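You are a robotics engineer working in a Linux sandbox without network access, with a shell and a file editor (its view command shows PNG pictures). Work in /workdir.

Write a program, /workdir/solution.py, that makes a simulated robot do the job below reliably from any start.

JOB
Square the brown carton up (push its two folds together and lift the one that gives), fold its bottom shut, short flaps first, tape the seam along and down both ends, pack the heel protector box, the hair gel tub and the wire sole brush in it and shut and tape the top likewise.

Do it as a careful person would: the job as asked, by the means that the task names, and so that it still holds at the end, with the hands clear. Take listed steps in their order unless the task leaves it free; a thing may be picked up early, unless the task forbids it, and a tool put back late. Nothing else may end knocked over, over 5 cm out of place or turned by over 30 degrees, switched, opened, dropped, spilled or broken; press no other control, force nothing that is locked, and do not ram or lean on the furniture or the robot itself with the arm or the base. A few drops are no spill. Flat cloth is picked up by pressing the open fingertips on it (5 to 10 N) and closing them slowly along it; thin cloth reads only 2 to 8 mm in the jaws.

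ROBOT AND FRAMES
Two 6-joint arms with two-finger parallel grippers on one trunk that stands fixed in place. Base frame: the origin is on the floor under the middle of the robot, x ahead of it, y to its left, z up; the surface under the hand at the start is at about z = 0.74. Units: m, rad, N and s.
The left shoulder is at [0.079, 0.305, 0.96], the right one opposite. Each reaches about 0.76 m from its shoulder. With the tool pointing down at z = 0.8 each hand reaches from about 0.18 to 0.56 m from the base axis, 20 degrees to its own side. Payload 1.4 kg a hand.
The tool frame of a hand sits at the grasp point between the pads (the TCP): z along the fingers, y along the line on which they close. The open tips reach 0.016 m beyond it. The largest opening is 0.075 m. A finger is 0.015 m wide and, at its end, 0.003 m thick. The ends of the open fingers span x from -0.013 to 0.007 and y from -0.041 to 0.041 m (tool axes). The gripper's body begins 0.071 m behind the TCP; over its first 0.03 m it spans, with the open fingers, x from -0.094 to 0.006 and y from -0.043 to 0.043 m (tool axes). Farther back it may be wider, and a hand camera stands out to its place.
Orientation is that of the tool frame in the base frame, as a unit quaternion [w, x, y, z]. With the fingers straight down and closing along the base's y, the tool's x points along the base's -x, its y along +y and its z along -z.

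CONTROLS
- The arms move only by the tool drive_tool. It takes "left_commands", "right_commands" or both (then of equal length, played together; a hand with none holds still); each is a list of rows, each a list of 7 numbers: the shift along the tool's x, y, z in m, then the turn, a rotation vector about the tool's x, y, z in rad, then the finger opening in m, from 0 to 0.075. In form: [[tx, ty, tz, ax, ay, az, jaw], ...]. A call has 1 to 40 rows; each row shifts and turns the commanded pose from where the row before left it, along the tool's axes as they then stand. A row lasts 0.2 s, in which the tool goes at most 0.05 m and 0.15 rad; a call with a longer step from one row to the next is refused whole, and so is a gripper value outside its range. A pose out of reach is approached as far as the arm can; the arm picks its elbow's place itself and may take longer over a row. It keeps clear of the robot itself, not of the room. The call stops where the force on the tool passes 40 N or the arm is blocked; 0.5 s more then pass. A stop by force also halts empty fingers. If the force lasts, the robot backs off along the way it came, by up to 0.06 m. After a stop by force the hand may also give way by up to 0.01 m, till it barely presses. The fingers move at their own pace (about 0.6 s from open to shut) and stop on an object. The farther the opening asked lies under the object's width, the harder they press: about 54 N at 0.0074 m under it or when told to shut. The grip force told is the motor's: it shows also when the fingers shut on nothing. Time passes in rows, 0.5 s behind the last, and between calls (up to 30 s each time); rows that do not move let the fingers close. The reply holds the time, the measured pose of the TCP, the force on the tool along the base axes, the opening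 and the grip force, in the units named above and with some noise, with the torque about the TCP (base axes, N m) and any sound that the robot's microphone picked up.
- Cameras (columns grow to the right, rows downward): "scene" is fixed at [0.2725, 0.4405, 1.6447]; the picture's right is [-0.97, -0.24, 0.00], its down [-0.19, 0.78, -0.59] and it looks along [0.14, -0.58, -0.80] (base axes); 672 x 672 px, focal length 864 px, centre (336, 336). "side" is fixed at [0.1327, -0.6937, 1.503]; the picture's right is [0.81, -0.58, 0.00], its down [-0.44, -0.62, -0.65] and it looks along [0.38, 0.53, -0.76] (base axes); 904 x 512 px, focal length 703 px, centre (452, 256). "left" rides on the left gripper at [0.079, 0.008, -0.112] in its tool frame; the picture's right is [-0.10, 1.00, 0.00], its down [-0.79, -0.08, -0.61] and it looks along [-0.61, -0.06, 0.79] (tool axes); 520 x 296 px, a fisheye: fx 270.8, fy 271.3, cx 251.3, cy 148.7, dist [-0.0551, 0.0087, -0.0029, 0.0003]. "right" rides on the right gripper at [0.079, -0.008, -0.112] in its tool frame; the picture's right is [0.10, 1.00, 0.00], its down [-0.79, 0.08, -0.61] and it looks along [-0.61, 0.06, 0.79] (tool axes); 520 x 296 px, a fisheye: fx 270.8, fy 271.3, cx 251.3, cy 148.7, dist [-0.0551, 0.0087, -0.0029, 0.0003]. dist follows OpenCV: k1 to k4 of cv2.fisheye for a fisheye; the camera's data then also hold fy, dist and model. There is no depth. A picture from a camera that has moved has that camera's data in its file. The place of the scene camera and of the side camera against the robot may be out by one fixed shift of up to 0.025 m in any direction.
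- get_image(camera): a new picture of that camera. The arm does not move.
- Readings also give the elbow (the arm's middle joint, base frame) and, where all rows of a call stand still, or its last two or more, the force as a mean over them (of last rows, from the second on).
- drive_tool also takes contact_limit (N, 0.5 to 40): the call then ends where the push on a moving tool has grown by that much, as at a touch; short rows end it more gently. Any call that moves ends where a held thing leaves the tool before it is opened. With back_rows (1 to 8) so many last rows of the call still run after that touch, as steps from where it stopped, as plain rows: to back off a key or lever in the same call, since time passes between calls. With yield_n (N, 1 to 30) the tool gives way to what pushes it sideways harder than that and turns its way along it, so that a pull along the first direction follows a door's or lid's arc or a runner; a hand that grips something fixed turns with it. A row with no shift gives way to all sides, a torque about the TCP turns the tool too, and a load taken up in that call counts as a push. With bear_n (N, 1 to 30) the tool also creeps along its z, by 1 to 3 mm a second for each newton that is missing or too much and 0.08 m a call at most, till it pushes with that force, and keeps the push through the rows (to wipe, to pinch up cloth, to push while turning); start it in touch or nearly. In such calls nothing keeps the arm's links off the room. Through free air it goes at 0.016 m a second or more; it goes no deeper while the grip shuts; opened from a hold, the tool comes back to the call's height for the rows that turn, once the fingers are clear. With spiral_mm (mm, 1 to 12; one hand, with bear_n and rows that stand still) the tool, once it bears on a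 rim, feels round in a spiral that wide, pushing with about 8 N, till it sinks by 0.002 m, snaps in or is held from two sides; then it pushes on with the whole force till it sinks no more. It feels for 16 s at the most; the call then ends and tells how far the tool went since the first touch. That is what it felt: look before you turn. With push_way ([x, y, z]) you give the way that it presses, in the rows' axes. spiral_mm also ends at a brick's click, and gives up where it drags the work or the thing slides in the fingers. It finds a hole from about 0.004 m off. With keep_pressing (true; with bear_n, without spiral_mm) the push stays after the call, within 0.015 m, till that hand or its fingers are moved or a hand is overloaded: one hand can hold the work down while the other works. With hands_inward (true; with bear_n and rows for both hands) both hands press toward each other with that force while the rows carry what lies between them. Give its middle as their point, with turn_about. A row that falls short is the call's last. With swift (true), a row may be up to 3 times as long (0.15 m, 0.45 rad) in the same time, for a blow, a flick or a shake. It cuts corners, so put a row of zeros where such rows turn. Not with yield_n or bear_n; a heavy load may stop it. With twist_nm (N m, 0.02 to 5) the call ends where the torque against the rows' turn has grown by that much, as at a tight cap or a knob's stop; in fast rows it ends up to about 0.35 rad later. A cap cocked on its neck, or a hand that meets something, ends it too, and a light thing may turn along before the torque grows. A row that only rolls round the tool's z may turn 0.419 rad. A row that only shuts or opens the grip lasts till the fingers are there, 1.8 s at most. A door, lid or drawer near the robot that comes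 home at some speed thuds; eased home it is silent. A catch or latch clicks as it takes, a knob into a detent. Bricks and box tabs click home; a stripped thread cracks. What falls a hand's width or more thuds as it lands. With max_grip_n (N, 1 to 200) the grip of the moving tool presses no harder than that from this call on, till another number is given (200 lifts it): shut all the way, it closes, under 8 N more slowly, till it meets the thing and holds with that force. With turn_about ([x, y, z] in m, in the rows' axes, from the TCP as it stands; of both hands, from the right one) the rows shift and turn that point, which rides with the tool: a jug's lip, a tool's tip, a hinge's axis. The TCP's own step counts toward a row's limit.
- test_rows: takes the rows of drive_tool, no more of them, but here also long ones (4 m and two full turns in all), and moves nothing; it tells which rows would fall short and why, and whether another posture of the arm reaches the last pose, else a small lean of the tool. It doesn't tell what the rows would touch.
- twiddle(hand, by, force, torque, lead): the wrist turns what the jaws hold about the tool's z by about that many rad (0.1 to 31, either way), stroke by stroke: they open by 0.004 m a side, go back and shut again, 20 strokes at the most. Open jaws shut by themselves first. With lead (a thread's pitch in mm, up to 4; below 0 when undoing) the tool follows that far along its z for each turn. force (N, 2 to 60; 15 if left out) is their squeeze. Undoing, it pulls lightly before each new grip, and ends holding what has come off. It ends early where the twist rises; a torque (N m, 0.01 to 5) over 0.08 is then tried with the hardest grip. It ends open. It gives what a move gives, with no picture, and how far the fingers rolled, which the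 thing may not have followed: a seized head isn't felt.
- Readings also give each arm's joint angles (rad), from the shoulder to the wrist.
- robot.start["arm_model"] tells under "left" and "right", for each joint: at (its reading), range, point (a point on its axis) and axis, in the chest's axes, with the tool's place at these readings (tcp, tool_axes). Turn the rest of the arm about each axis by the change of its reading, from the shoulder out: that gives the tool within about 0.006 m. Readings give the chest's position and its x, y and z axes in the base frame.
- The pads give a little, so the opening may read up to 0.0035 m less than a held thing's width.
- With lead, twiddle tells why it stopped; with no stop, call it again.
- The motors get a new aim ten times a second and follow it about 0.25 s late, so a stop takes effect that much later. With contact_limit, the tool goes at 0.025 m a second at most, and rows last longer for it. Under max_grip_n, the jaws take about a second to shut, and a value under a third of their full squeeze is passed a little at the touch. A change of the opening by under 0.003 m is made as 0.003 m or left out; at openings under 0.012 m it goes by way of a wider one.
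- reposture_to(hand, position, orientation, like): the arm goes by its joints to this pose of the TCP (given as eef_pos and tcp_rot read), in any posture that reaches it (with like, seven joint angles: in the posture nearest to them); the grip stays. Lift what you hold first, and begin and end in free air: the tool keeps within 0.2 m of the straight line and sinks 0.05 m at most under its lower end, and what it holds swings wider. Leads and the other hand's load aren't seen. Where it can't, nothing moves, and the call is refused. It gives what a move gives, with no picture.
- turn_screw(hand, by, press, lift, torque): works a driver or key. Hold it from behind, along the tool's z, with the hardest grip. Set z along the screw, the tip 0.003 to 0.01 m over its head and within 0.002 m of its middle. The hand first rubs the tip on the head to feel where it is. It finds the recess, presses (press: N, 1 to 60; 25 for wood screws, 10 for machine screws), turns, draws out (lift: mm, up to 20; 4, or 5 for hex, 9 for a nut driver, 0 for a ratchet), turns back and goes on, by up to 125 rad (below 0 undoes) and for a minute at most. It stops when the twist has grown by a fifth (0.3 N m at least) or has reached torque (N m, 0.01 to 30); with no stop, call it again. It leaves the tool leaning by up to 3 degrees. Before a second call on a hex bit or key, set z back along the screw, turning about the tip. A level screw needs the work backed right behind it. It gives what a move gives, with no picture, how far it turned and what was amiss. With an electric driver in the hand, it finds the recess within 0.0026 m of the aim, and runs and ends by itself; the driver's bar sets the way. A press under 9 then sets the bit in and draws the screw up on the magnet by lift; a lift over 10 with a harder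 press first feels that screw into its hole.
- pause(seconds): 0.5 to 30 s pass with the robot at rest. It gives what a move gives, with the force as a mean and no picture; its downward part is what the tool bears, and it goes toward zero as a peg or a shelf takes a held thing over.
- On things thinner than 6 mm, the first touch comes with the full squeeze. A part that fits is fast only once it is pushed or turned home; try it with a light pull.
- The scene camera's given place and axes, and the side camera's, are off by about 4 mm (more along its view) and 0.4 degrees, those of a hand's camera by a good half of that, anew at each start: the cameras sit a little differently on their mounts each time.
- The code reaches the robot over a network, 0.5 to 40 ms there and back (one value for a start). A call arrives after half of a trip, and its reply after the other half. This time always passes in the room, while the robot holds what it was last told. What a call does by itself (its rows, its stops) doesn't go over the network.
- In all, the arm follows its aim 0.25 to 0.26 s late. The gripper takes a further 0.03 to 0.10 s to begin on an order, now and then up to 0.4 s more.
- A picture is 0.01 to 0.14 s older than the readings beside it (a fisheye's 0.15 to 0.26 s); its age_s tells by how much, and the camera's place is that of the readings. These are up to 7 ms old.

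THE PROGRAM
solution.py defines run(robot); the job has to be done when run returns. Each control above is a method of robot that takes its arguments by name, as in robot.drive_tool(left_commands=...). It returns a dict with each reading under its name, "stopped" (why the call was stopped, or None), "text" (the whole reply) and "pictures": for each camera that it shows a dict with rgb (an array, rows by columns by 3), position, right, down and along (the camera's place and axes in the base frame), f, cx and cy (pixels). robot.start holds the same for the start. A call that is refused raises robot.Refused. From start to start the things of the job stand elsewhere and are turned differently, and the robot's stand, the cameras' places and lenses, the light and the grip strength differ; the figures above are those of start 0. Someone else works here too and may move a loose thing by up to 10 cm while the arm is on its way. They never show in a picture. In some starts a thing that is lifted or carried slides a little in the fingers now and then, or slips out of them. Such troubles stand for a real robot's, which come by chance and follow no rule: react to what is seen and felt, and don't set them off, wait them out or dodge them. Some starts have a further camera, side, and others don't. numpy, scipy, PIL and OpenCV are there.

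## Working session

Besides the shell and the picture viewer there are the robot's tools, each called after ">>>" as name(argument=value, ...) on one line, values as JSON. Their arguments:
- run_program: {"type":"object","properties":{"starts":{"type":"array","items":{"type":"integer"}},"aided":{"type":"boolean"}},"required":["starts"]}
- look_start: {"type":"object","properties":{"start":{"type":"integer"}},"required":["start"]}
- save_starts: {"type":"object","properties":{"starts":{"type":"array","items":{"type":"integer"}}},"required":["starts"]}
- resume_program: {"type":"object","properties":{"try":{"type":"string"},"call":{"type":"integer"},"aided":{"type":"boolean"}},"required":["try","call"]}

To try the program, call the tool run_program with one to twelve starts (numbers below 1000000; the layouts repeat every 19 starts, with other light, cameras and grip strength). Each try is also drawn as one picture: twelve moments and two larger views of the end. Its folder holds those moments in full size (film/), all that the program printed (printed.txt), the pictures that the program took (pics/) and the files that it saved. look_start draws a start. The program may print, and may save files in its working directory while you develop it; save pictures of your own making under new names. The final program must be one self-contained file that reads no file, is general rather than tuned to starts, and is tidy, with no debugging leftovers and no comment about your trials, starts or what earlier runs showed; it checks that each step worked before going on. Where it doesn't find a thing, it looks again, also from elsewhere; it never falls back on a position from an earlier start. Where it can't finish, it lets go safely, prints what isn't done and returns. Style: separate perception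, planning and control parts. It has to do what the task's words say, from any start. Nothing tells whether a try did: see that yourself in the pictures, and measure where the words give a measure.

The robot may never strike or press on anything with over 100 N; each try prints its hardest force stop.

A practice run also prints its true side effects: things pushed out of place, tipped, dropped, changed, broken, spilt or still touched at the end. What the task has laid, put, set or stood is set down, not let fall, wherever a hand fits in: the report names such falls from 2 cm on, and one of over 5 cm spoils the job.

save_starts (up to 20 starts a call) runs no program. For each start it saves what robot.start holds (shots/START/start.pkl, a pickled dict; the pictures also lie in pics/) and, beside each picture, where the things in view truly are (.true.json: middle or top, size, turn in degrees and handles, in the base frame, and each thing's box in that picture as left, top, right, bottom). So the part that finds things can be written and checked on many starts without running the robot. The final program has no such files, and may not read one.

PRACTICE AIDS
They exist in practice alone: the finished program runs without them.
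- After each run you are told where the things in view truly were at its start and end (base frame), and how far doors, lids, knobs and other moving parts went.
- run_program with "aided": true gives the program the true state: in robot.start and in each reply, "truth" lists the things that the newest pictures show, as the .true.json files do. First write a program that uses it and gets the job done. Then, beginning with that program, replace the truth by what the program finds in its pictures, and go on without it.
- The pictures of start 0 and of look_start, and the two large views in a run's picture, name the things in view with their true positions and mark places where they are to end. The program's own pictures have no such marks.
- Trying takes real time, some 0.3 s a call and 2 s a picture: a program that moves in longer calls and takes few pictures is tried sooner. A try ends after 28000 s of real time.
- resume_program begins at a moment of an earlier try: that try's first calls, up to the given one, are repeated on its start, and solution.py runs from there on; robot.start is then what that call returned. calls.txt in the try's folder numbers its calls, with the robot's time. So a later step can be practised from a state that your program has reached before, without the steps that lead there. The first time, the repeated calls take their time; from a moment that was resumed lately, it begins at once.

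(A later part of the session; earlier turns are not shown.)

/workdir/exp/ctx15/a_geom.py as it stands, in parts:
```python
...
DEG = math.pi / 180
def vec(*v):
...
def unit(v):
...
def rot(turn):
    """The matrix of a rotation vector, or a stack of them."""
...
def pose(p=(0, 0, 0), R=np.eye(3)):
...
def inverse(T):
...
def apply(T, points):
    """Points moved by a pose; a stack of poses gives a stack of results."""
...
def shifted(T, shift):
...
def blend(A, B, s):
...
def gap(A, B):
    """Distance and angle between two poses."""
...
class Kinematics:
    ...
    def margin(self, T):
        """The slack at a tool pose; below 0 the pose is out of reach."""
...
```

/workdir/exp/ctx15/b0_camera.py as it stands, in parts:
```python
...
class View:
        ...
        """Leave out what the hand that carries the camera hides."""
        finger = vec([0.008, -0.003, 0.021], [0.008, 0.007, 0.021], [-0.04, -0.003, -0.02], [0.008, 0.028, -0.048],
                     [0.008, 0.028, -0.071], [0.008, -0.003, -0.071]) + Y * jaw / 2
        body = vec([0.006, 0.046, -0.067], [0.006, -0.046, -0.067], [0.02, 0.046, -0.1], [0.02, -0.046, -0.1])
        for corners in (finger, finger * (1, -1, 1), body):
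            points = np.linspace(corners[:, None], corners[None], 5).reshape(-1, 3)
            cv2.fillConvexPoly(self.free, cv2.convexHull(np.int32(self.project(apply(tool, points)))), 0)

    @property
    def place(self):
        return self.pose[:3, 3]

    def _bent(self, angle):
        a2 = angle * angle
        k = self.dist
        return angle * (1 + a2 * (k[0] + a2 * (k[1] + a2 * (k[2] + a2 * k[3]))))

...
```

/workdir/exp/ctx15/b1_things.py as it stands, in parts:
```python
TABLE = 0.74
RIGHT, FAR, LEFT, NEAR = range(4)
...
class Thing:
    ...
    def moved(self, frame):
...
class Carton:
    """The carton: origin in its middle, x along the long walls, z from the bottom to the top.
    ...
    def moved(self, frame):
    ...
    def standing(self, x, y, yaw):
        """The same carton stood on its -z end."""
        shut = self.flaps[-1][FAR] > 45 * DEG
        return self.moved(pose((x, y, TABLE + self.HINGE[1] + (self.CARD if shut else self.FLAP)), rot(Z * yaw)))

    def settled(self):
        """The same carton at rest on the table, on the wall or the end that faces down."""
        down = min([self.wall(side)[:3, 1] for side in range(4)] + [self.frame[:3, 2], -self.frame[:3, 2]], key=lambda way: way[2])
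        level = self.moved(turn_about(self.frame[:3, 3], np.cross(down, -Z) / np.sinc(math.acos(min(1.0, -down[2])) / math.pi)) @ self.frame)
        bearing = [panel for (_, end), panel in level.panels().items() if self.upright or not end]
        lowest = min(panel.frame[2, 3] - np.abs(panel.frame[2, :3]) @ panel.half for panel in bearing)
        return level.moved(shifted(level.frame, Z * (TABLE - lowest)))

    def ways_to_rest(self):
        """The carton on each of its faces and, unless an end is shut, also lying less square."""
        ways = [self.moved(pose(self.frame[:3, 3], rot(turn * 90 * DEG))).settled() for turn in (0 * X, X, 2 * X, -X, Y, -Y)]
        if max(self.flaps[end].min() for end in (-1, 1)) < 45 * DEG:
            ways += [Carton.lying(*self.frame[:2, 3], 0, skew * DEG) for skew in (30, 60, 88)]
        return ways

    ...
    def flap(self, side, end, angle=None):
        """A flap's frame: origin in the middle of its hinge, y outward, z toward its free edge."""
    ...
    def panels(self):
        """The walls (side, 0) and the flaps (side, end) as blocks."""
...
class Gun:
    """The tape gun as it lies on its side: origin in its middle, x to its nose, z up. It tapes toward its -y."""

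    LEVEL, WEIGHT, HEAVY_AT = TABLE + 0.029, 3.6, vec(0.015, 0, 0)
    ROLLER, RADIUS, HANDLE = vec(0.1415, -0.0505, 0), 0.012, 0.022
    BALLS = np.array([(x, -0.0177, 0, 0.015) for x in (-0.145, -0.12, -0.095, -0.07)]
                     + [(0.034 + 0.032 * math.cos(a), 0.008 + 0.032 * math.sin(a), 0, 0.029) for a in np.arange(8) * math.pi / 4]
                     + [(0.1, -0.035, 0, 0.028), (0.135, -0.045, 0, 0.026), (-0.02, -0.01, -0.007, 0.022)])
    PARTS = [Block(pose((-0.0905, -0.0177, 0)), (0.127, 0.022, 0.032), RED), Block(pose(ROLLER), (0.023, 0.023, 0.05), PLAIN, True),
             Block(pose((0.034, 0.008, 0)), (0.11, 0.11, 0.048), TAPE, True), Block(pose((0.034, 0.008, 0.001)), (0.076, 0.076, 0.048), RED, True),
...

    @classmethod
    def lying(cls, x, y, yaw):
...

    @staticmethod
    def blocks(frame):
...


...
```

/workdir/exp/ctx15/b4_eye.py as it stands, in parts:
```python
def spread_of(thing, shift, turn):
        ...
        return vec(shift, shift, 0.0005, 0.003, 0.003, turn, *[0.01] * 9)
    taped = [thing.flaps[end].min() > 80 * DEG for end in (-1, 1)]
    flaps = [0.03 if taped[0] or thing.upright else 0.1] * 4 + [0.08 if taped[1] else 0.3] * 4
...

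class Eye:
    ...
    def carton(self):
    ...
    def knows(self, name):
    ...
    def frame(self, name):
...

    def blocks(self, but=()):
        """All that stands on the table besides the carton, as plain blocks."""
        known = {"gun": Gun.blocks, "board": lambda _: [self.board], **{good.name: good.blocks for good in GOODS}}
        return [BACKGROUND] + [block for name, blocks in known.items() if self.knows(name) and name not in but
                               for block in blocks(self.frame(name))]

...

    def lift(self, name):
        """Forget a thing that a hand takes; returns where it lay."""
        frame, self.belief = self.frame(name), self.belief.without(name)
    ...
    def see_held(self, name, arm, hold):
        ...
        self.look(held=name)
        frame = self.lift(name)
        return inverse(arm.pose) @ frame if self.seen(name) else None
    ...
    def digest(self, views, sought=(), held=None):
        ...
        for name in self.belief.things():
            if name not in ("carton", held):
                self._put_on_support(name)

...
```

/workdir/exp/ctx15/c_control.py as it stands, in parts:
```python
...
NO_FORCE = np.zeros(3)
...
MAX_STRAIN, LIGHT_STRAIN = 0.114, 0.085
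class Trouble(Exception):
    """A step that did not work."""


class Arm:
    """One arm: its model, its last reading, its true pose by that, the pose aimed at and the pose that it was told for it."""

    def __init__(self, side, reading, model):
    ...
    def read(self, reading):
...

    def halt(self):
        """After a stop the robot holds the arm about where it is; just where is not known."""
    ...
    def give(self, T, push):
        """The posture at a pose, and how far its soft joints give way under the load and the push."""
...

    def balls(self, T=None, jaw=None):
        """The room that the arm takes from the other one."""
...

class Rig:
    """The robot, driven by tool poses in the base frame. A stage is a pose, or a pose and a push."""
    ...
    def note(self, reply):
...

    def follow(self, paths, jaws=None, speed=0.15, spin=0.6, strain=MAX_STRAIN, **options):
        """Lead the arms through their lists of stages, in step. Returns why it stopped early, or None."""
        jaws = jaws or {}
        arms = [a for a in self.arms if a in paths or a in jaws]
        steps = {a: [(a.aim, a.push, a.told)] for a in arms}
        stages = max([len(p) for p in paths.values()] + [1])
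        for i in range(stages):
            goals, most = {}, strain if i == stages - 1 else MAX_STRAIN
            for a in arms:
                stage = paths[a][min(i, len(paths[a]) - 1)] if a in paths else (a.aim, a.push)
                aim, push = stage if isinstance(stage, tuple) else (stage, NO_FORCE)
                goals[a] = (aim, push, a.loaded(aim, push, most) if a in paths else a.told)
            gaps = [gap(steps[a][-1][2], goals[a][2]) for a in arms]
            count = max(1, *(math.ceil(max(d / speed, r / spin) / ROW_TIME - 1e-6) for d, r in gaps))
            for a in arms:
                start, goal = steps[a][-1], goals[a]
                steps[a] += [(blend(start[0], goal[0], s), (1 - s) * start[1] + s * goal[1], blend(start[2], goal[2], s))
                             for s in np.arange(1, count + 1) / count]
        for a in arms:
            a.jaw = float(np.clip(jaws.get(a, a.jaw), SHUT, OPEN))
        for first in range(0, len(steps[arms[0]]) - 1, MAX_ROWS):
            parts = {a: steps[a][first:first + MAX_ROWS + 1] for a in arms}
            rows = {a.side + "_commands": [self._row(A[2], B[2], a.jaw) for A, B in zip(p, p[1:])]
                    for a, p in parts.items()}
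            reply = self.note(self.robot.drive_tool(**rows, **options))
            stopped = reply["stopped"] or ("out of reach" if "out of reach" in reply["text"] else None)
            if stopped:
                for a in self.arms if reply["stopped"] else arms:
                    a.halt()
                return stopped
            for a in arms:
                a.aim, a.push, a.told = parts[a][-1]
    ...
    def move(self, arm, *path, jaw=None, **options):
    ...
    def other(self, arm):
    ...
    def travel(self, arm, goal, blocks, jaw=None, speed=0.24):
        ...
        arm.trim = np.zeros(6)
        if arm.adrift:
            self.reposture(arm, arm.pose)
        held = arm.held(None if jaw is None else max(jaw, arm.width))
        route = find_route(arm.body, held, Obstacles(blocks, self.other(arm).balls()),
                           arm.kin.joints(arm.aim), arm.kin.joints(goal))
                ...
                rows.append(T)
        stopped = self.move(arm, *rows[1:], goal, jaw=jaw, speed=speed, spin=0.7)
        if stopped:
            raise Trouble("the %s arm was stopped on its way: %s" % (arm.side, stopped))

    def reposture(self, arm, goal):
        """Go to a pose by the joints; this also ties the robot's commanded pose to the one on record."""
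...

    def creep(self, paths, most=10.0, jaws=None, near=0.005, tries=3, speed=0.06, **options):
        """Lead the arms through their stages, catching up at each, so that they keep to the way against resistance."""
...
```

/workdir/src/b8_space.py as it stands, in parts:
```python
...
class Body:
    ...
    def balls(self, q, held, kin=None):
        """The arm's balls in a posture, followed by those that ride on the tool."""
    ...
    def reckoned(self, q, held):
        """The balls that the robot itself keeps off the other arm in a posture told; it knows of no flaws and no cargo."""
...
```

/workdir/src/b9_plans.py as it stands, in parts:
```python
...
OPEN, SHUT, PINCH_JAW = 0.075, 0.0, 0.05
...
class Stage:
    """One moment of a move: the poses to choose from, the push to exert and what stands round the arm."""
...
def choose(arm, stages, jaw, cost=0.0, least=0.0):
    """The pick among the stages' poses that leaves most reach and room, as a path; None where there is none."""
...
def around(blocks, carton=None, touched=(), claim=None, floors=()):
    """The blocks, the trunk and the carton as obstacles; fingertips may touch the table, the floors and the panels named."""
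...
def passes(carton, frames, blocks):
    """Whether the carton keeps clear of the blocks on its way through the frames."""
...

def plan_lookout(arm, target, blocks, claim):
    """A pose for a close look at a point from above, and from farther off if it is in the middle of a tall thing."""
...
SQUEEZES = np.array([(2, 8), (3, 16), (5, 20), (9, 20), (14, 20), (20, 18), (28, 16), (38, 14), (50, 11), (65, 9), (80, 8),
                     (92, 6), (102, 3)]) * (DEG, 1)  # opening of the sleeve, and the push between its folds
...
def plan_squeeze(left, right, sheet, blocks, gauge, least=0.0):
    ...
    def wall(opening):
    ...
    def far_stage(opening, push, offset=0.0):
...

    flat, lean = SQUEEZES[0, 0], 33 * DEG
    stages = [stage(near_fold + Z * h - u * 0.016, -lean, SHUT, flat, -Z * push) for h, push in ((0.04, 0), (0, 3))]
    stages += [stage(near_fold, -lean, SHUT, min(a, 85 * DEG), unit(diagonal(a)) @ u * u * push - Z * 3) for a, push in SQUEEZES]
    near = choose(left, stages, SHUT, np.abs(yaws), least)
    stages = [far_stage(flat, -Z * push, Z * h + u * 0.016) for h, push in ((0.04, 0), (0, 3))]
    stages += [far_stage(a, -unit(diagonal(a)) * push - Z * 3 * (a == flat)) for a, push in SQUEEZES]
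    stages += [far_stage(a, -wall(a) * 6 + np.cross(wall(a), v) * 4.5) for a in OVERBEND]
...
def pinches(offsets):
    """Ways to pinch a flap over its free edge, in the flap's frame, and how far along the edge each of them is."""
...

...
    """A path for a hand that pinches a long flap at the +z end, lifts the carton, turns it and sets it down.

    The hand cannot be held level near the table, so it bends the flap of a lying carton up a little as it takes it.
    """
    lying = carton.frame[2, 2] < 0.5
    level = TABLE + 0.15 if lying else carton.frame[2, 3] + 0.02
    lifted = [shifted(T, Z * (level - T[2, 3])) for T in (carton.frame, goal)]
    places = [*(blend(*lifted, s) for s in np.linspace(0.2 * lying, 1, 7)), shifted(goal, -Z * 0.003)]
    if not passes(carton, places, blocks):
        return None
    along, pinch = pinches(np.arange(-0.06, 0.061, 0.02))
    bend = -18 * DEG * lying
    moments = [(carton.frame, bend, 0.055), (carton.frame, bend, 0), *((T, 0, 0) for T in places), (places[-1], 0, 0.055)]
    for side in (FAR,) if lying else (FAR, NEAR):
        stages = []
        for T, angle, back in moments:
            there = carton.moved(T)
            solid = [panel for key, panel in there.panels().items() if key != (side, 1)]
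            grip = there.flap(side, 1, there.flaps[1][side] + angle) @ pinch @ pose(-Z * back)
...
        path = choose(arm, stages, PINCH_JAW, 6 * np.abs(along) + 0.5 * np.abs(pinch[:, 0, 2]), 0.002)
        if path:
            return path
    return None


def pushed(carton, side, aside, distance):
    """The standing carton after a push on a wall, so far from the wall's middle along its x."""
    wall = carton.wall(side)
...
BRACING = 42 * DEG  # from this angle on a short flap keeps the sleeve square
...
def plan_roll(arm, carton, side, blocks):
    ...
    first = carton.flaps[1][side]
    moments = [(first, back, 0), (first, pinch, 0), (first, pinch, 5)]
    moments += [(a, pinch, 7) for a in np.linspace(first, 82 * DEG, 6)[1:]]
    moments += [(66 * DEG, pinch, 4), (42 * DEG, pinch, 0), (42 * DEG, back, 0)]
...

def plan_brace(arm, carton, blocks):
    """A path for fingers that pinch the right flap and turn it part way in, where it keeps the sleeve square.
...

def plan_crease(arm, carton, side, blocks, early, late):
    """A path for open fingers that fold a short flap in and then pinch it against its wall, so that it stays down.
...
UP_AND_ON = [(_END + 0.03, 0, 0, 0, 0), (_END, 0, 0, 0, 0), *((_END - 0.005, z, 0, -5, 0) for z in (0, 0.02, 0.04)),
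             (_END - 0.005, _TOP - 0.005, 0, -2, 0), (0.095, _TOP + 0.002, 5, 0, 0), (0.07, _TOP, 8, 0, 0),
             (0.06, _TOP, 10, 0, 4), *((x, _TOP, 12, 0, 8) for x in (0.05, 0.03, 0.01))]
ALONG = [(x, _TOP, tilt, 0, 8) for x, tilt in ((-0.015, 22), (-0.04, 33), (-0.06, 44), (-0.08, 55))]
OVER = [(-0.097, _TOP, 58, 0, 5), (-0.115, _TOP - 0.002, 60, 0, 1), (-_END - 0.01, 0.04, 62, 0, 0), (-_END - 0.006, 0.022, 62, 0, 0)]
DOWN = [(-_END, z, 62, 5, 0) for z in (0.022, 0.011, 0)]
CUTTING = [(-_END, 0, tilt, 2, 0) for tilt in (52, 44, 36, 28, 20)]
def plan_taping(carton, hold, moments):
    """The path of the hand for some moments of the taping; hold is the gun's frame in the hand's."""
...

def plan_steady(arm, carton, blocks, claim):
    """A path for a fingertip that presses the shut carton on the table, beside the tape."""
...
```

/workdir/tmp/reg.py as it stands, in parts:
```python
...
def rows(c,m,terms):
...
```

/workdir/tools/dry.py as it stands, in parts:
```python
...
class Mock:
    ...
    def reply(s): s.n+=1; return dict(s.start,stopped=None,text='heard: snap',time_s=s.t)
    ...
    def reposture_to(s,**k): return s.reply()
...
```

```bash
cd /workdir; cat > tmp/ed.py <<'E'
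import re
def sub(f,a,b,n=1):
    s=open(f).read(); assert s.count(a)>=1,(f,a); assert n!=1 or s.count(a)==1,(f,a,s.count(a)); open(f,'w').write(s.replace(a,b))
def cut(f,start,end,new):
    """replace from the text `start` up to (not including) the text `end`"""
    s=open(f).read(); assert s.count(start)==1,(f,start,s.count(start)); i=s.index(start); j=s.index(end,i+1) if end else len(s); open(f,'w').write(s[:i]+new+s[j:])
C,P,S,T,EYE,SP='src/c_control.py','src/b9_plans.py','src/d_steps.py','src/b1_things.py','src/b4_eye.py','src/b8_space.py'
E
cp tmp/ed.py tools/ed.py; python3 - <<'E'
exec(open('tools/ed.py').read())
sub(C,'''    """A step that did not work."""
''','''    """A step that did not work."""


class OutOfReach(Trouble):
    """A step that cannot be done where the thing now is."""
''')
cut(C,'    def halt(self):','    @property','''    def relax(self):
        """Aim at where the hand is."""
        self.aim, self.push, self.trim = self.pose, NO_FORCE, np.zeros(6)

''')
cut(C,'    def balls(self, T=None','class Rig','''    def claim(self, path=None, jaw=None):
        """The room that the arm takes from the other one along a path: truly, and as the robot reckons it."""
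        held, stances = self.held(jaw), [self.give(*stage) for stage in path or [(self.aim, self.push)]]
        return np.hstack([(self.body.balls(q, held), self.body.reckoned(q + give, held)) for q, give in stances])


''')
cut(C,'    def follow(self','        steps = {a:','''    def follow(self, paths, jaws=None, speed=0.15, spin=0.6, strain=MAX_STRAIN, **options):
        """Lead the arms through their lists of stages, in step. Returns why it stopped just short of the end, or None."""
        jaws, paths = jaws or {}, dict(paths)
        for a in self.arms:
            if a.adrift:
                self._take_over(a)
                paths.setdefault(a, [(a.aim, a.push)])
        arms = [a for a in self.arms if a in paths or a in jaws]
''')
cut(C,'''            if stopped:
                for a in self.arms if''','    @staticmethod','''            for a in arms:
                a.aim, a.push, a.told = steps[a][-1] if stopped else parts[a][-1]
            if stopped:
                for a in self.arms if reply["stopped"] else arms:
                    a.trim, a.adrift = a.trim / 2, True
                if "force" in stopped or max(gap(a.pose, a.aim)[0] for a in arms) > 0.035:
                    for a in self.arms:
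                        a.relax()
                    raise Trouble(stopped)
                return stopped
        return None

    def _take_over(self, arm):
        """After a stop the robot's command for the arm is not known; give it a new one where the arm stands."""
        x, y, z, w = Rotation.from_matrix(arm.reading[:3, :3]).as_quat()
        arm.told, arm.adrift = arm.reading, False
        try:
            self.note(self.robot.reposture_to(hand=arm.side, position=arm.told[:3, 3].tolist(), orientation=[w, x, y, z],
                                              like=np.insert(arm.q, 2, 0.0).tolist()))
        except self.robot.Refused as refusal:
            print("The %s arm keeps the command that it was stopped with: %s" % (arm.side, refusal))

''')
sub(C,'''        if arm.adrift:
            self.reposture(arm, arm.pose)
''','')
sub(C,'self.other(arm).balls()','self.other(arm).claim()')
sub(C,'''        stopped = self.move(arm, *rows[1:], goal, jaw=jaw, speed=speed, spin=0.7)
        if stopped:
            raise Trouble("the %s arm was stopped on its way: %s" % (arm.side, stopped))
''','''        self.move(arm, *rows[1:], goal, jaw=jaw, speed=speed, spin=0.7)
''')
cut(C,'    def reposture(self','    def creep','')

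# ---- planners
sub(P,'''def plan_lookout(''','''def plan_withdrawal(arm, space):
    """A short path that draws the hand back along its fingers, or as nearly so as reach and room allow."""
    back = -arm.pose[:3, 2]
    ways = unit(back + vec(0 * Z, Z / 2, Z, 3 * Z, Z + X, Z - X, Z + Y, Z - Y, 0.9 * Z - back))
    return choose(arm, [Stage(shifted(arm.pose, ways * far), space) for far in (0.03, 0.06)], arm.jaw, 1 - ways @ back, -1)


def plan_lookout(''')
sub(P,'''    flat, lean = SQUEEZES[0, 0], 33 * DEG
''','''    first, lean = SQUEEZES[0, 0] if sheet.flat else math.pi / 2 - sheet.skew, 33 * DEG
    squeezes = np.column_stack([np.maximum(SQUEEZES[:, 0], first), np.where(SQUEEZES[:, 0] < first, 4, SQUEEZES[:, 1])])
''')
sub(P,'-lean, SHUT, flat, -Z * push)','-lean, SHUT, first, -Z * push)')
sub(P,'- Z * 3) for a, push in SQUEEZES]','- Z * 3) for a, push in squeezes]')
sub(P,'far_stage(flat, -Z * push, Z * h + u * 0.016)','far_stage(first, -Z * push * sheet.flat, Z * h + u * 0.016)')
sub(P,'- Z * 3 * (a == flat)) for a, push in SQUEEZES]','- Z * 3 * (a == SQUEEZES[0, 0])) for a, push in squeezes]')
cut(P,'def plan_carry(','def pushed(','''def plan_carry(arm, carton, goal, blocks, claim):
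    """A path for a hand that pinches a long flap at the +z end, lifts the carton, turns it and sets it down.

    The hand cannot be held level near the table, so it comes to the flap of a lying carton at a slant and bends it up.
    """
    lying = not carton.upright
    places = [blend(carton.frame, goal, s) for s in np.linspace(0.2 * lying, 1, 7)]
    places = [shifted(T, Z * max(0.025 - carton.moved(T).height, (TABLE + 0.15 - T[2, 3]) * lying)) for T in places]
    places.append(shifted(goal, -Z * 0.003))
    if not passes(carton, places, blocks):
        return None
    along, pinch = pinches(np.arange(-0.06, 0.061, 0.02))
    bend, low = -18 * DEG * lying, -0.016 * lying
    moments = [(carton.frame, bend, low, 0.055), (carton.frame, bend, low, 0), (carton.frame, bend, 0, 0),
               *((T, 0, 0, 0) for T in places), (places[-1], 0, 0, 0.055)]
    for side in (FAR,) if lying else (FAR, NEAR):
        stages = []
        for T, angle, outward, back in moments:
            there = carton.moved(T)
            solid = [panel for key, panel in there.panels().items() if key != (side, 1)]
            grip = there.flap(side, 1, there.flaps[1][side] + angle) @ pose(Y * outward) @ pinch @ pose(-Z * back)
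            stages.append(Stage(grip, around(blocks + solid, claim=claim)))
        path = choose(arm, stages, PINCH_JAW, 6 * np.abs(along) + 0.5 * np.abs(pinch[:, 0, 2]), 0.002)
        if path:
            return path
    return None


''')
cut(P,'def plan_brace(','def plan_crease(','''def plan_brace(left, right, carton, goal, blocks):
    """Paths for two hands that pinch the short flaps, bring the standing sleeve to a place and shear it square.

    The right one then turns its flap part way in, where it keeps the sleeve square, and later lets it come back. It
    slants far to the near side, to leave room for the other one.
    """
    loose = not carton.shut(-1)
    halfway, sheared, square = (Carton(T, skew * loose + carton.skew * (not loose), carton.flaps) for T, skew in (
        (shifted(blend(carton.frame, goal, 0.5), Z * 0.003), carton.skew / 2), (shifted(goal, Z * 0.002), -7 * DEG), (goal, 0)))
    if not passes(carton, [halfway.frame, goal], blocks):
        return None

    def stages(side, pinch, moments, claims):
        return [Stage(state.flap(side, 1, angle) @ shifted(pinch, Z * back),
                      around(blocks + [panel for key, panel in state.panels().items() if key != (side, 1)], claim=claim), -Z * push)
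                for (state, angle, back, push), claim in zip(moments, claims)]

    def leading(angle):
        return [(carton, angle, 0.05, 0), *((state, angle, 0, 0) for state in (carton, halfway, sheared)), (square, angle, 0, 2)]

    first = carton.flaps[1][RIGHT]
    moments = leading(first) + [(square, a, 0, 2) for a in np.linspace(first, max(first, BRACING), 4)[1:]]
    moments += [(square, max(first, 15 * DEG), *rest) for rest in ((0, 4), (0, 0), (0.05, 0))]
    choices = stages(RIGHT, pinches([0.025 * np.sign(carton.flap(RIGHT, 1)[:3, 0] @ carton.frame[:3, 1])])[1], moments, [None] * 11)
    brace = choose(right, choices, 0.02, 10 * np.abs(choices[4].poses[:, :3, 2] @ goal[:3, 1] - 0.8))
    if brace is None:
        return None
    first, (along, pinch) = carton.flaps[1][LEFT], pinches((-0.02, 0, 0.02))
    moments = leading(first) + [(square, first, 0, 2)] * 3 + [(square, first, 0.05, 0)]
    claims = [right.claim([stage], 0.004) for stage in brace[:8] + brace[7:8]]
    hold = choose(left, stages(LEFT, pinch, moments, claims), 0.03, 5 * np.abs(along) + np.abs(pinch[:, 0, 2]))
    return hold and {left: hold, right: brace}


''')
sub(P,'''    moments = [(first, back, 0), (first, pinch, 0), (first, pinch, 5)]
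    moments += [(a, pinch, 7) for a in np.linspace(first, 82 * DEG, 6)[1:]]''','''    moments = [(first, back, 0), (first, pinch, 0), (min(first, 0), pinch, 5)]
    moments += [(a, pinch, 7) for a in np.linspace(0, 82 * DEG, 6)[1:]]''')
sub(P,'''def plan_steady(''','''def can_tape(arm, carton, hold):
    """Whether the hand reaches all of the way."""
    return min(arm.margin(*stage) for stage in plan_taping(carton, hold, UP_AND_ON + ALONG + OVER + DOWN + CUTTING[:-1])) > 0.03


def plan_steady(''')

# ---- things
sub(T,'''        shut = self.flaps[-1][FAR] > 45 * DEG
        return self.moved(pose((x, y, TABLE + self.HINGE[1] + (self.CARD if shut else self.FLAP)), rot(Z * yaw)))
''','''        return self.moved(pose((x, y, TABLE + self.HINGE[1] + (self.CARD if self.shut(-1) else self.FLAP)), rot(Z * yaw)))

    def shut(self, end):
        return self.flaps[end].min() > 72 * DEG

    @property
    def height(self):
        """How far its lowest corner is over the table, leaving out the flaps of a carton that is about to lie on a wall."""
        bearing = [panel for (_, end), panel in self.panels().items() if abs(self.frame[2, 2]) > 0.2 or not end]
        return min(panel.frame[2, 3] - np.abs(panel.frame[2, :3]) @ panel.half for panel in bearing) - TABLE

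    def holds(self, point):
        return bool((np.abs(apply(inverse(self.frame), point)) < (self.LENGTH / 2, self.WIDTH / 2, self.HINGE[1] + 0.01)).all())
''')
cut(T,'        bearing = [panel for (_, end), panel in level','    def ways_to_rest','''        return level.moved(shifted(level.frame, -Z * level.height))

''')
sub(T,'        if max(self.flaps[end].min() for end in (-1, 1)) < 45 * DEG:','        if not (self.shut(-1) or self.shut(1)):')
sub(EYE,'    taped = [thing.flaps[end].min() > 80 * DEG for end in (-1, 1)]','    taped = [thing.shut(end) for end in (-1, 1)]')
sub(EYE,'''    def lift(self, name):
        """Forget a thing that a hand takes; returns where it lay."""''','''    def forget(self, name):
        """Forget a thing that is taken or gone; returns where it lay."""''')
sub(EYE,'frame = self.lift(name)','frame = self.forget(name)')
sub(EYE,'''            if name not in ("carton", held):
''','''            if name not in ("carton", held) and not self.packed(name):
''')
sub(EYE,'''    def blocks(self, but=()):''','''    def packed(self, name):
        return self.knows(name) and self.knows("carton") and self.carton.upright and self.carton.holds(self.frame(name)[:3, 3])

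    def blocks(self, but=()):''')
sub(EYE,'if self.knows(name) and name not in but\n','if self.knows(name) and name not in but and not self.packed(name)\n')
E
grep -n "def shifted" -A8 src/a_geom.py; grep -n "def vec" -A3 src/a_geom.py; sed -n 1,10p src/b0_camera.py | head -3; grep -n "def likeness" -B22 -A14 src/b2_sight.py src/b0_camera.py | cut -d- -f3- | head -50
```

```text
61:def shifted(T, shift):
62-    return pose(T[..., :3, 3] + shift, T[..., :3, :3])
63-
64-
65-def nudged(T, change):
66-    """A pose shifted by the first three numbers and turned about its own origin by the next three."""
67-    return pose(T[:3, 3] + change[:3], rot(change[3:6]) @ T[:3, :3])
68-
69-
17:def vec(*v):
18-    return np.array(v, float)
19-
20-


# =============================================================================
                side = math.atan2(eye[1], eye[0]) + math.acos(min(1.0, 1 / math.hypot(*eye[:2]))) * vec(1, -1)
                ring = np.arange(25) * math.pi / 12
                rims = [np.column_stack([1.005 * np.cos(ring), 1.005 * np.sin(ring), np.full(25, z)]) for z in (-1, 1)]
                lines = np.concatenate([np.stack([rim[:-1], rim[1:]], 1) for rim in rims]
                                       + [[[(math.cos(a), math.sin(a), z) for z in (-1, 1)] for a in side]])
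            ends.append(lines * self.halves[i])
            owners.append(np.full(len(lines), i))
        ends, owners = np.concatenate(ends), np.concatenate(owners)
        pixels = view.project(apply(self.frames[owners], ends))
        length = np.minimum(np.linalg.norm(pixels[:, 1] - pixels[:, 0], axis=1), 500)
        counts = np.floor(length / spacing + (np.arange(len(length)) * 0.618) % 1).astype(int)
        line = np.repeat(np.arange(len(counts)), counts)
        share = (np.arange(len(line)) - (np.cumsum(counts) - counts)[line] + 0.5) / counts[line]
        ways = ends[line, 1] - ends[line, 0]
        return owners[line], ends[line, 0] + share[:, None] * ways, unit(ways)


# For each paint: its hue, and the saturations between which it comes to be that paint.
PAINTS = np.array([(0, -9, -8), (-55, 0.08, 0.2), (-59, 0.25, 0.5), (0, 0.3, 0.55), (18, 0.08, 0.22), (130, 0.2, 0.42),
                   (-58, 0.12, 0.28), (-10, 0.15, 0.4), (0, -9, -8)]) * (DEG, 1, 1)


src/b2_sight.py:72:def likeness(rgb, paint):
    """From 0 to 1: how well colours go with a paint."""
    logs = np.log(rgb + 8.0)
    a, b = logs[..., 0] - logs[..., 1] - 0.03, logs[..., 2] - logs[..., 1] + 0.02
    hue, low, high = np.moveaxis(PAINTS[paint], -1, 0)
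    along, across = a * np.cos(hue) + b * np.sin(hue), b * np.cos(hue) - a * np.sin(hue)
    like = np.clip((along - low) / (high - low), 0, 1) * np.exp(-0.5 * (across / (0.06 + 0.17 * np.abs(along))) ** 2)
    return np.where(paint == PLAIN, 0.7, np.where(paint == SLATE, np.exp(-0.5 * (a * a + b * b) / 0.15 ** 2), like))


class Trace:
    """Points on the edges that a view should show, each with the edges that its picture does show nearby.

    These lie at offsets (pixels) across the expected edge, and their weights tell how well they go with the paints.
    """
```

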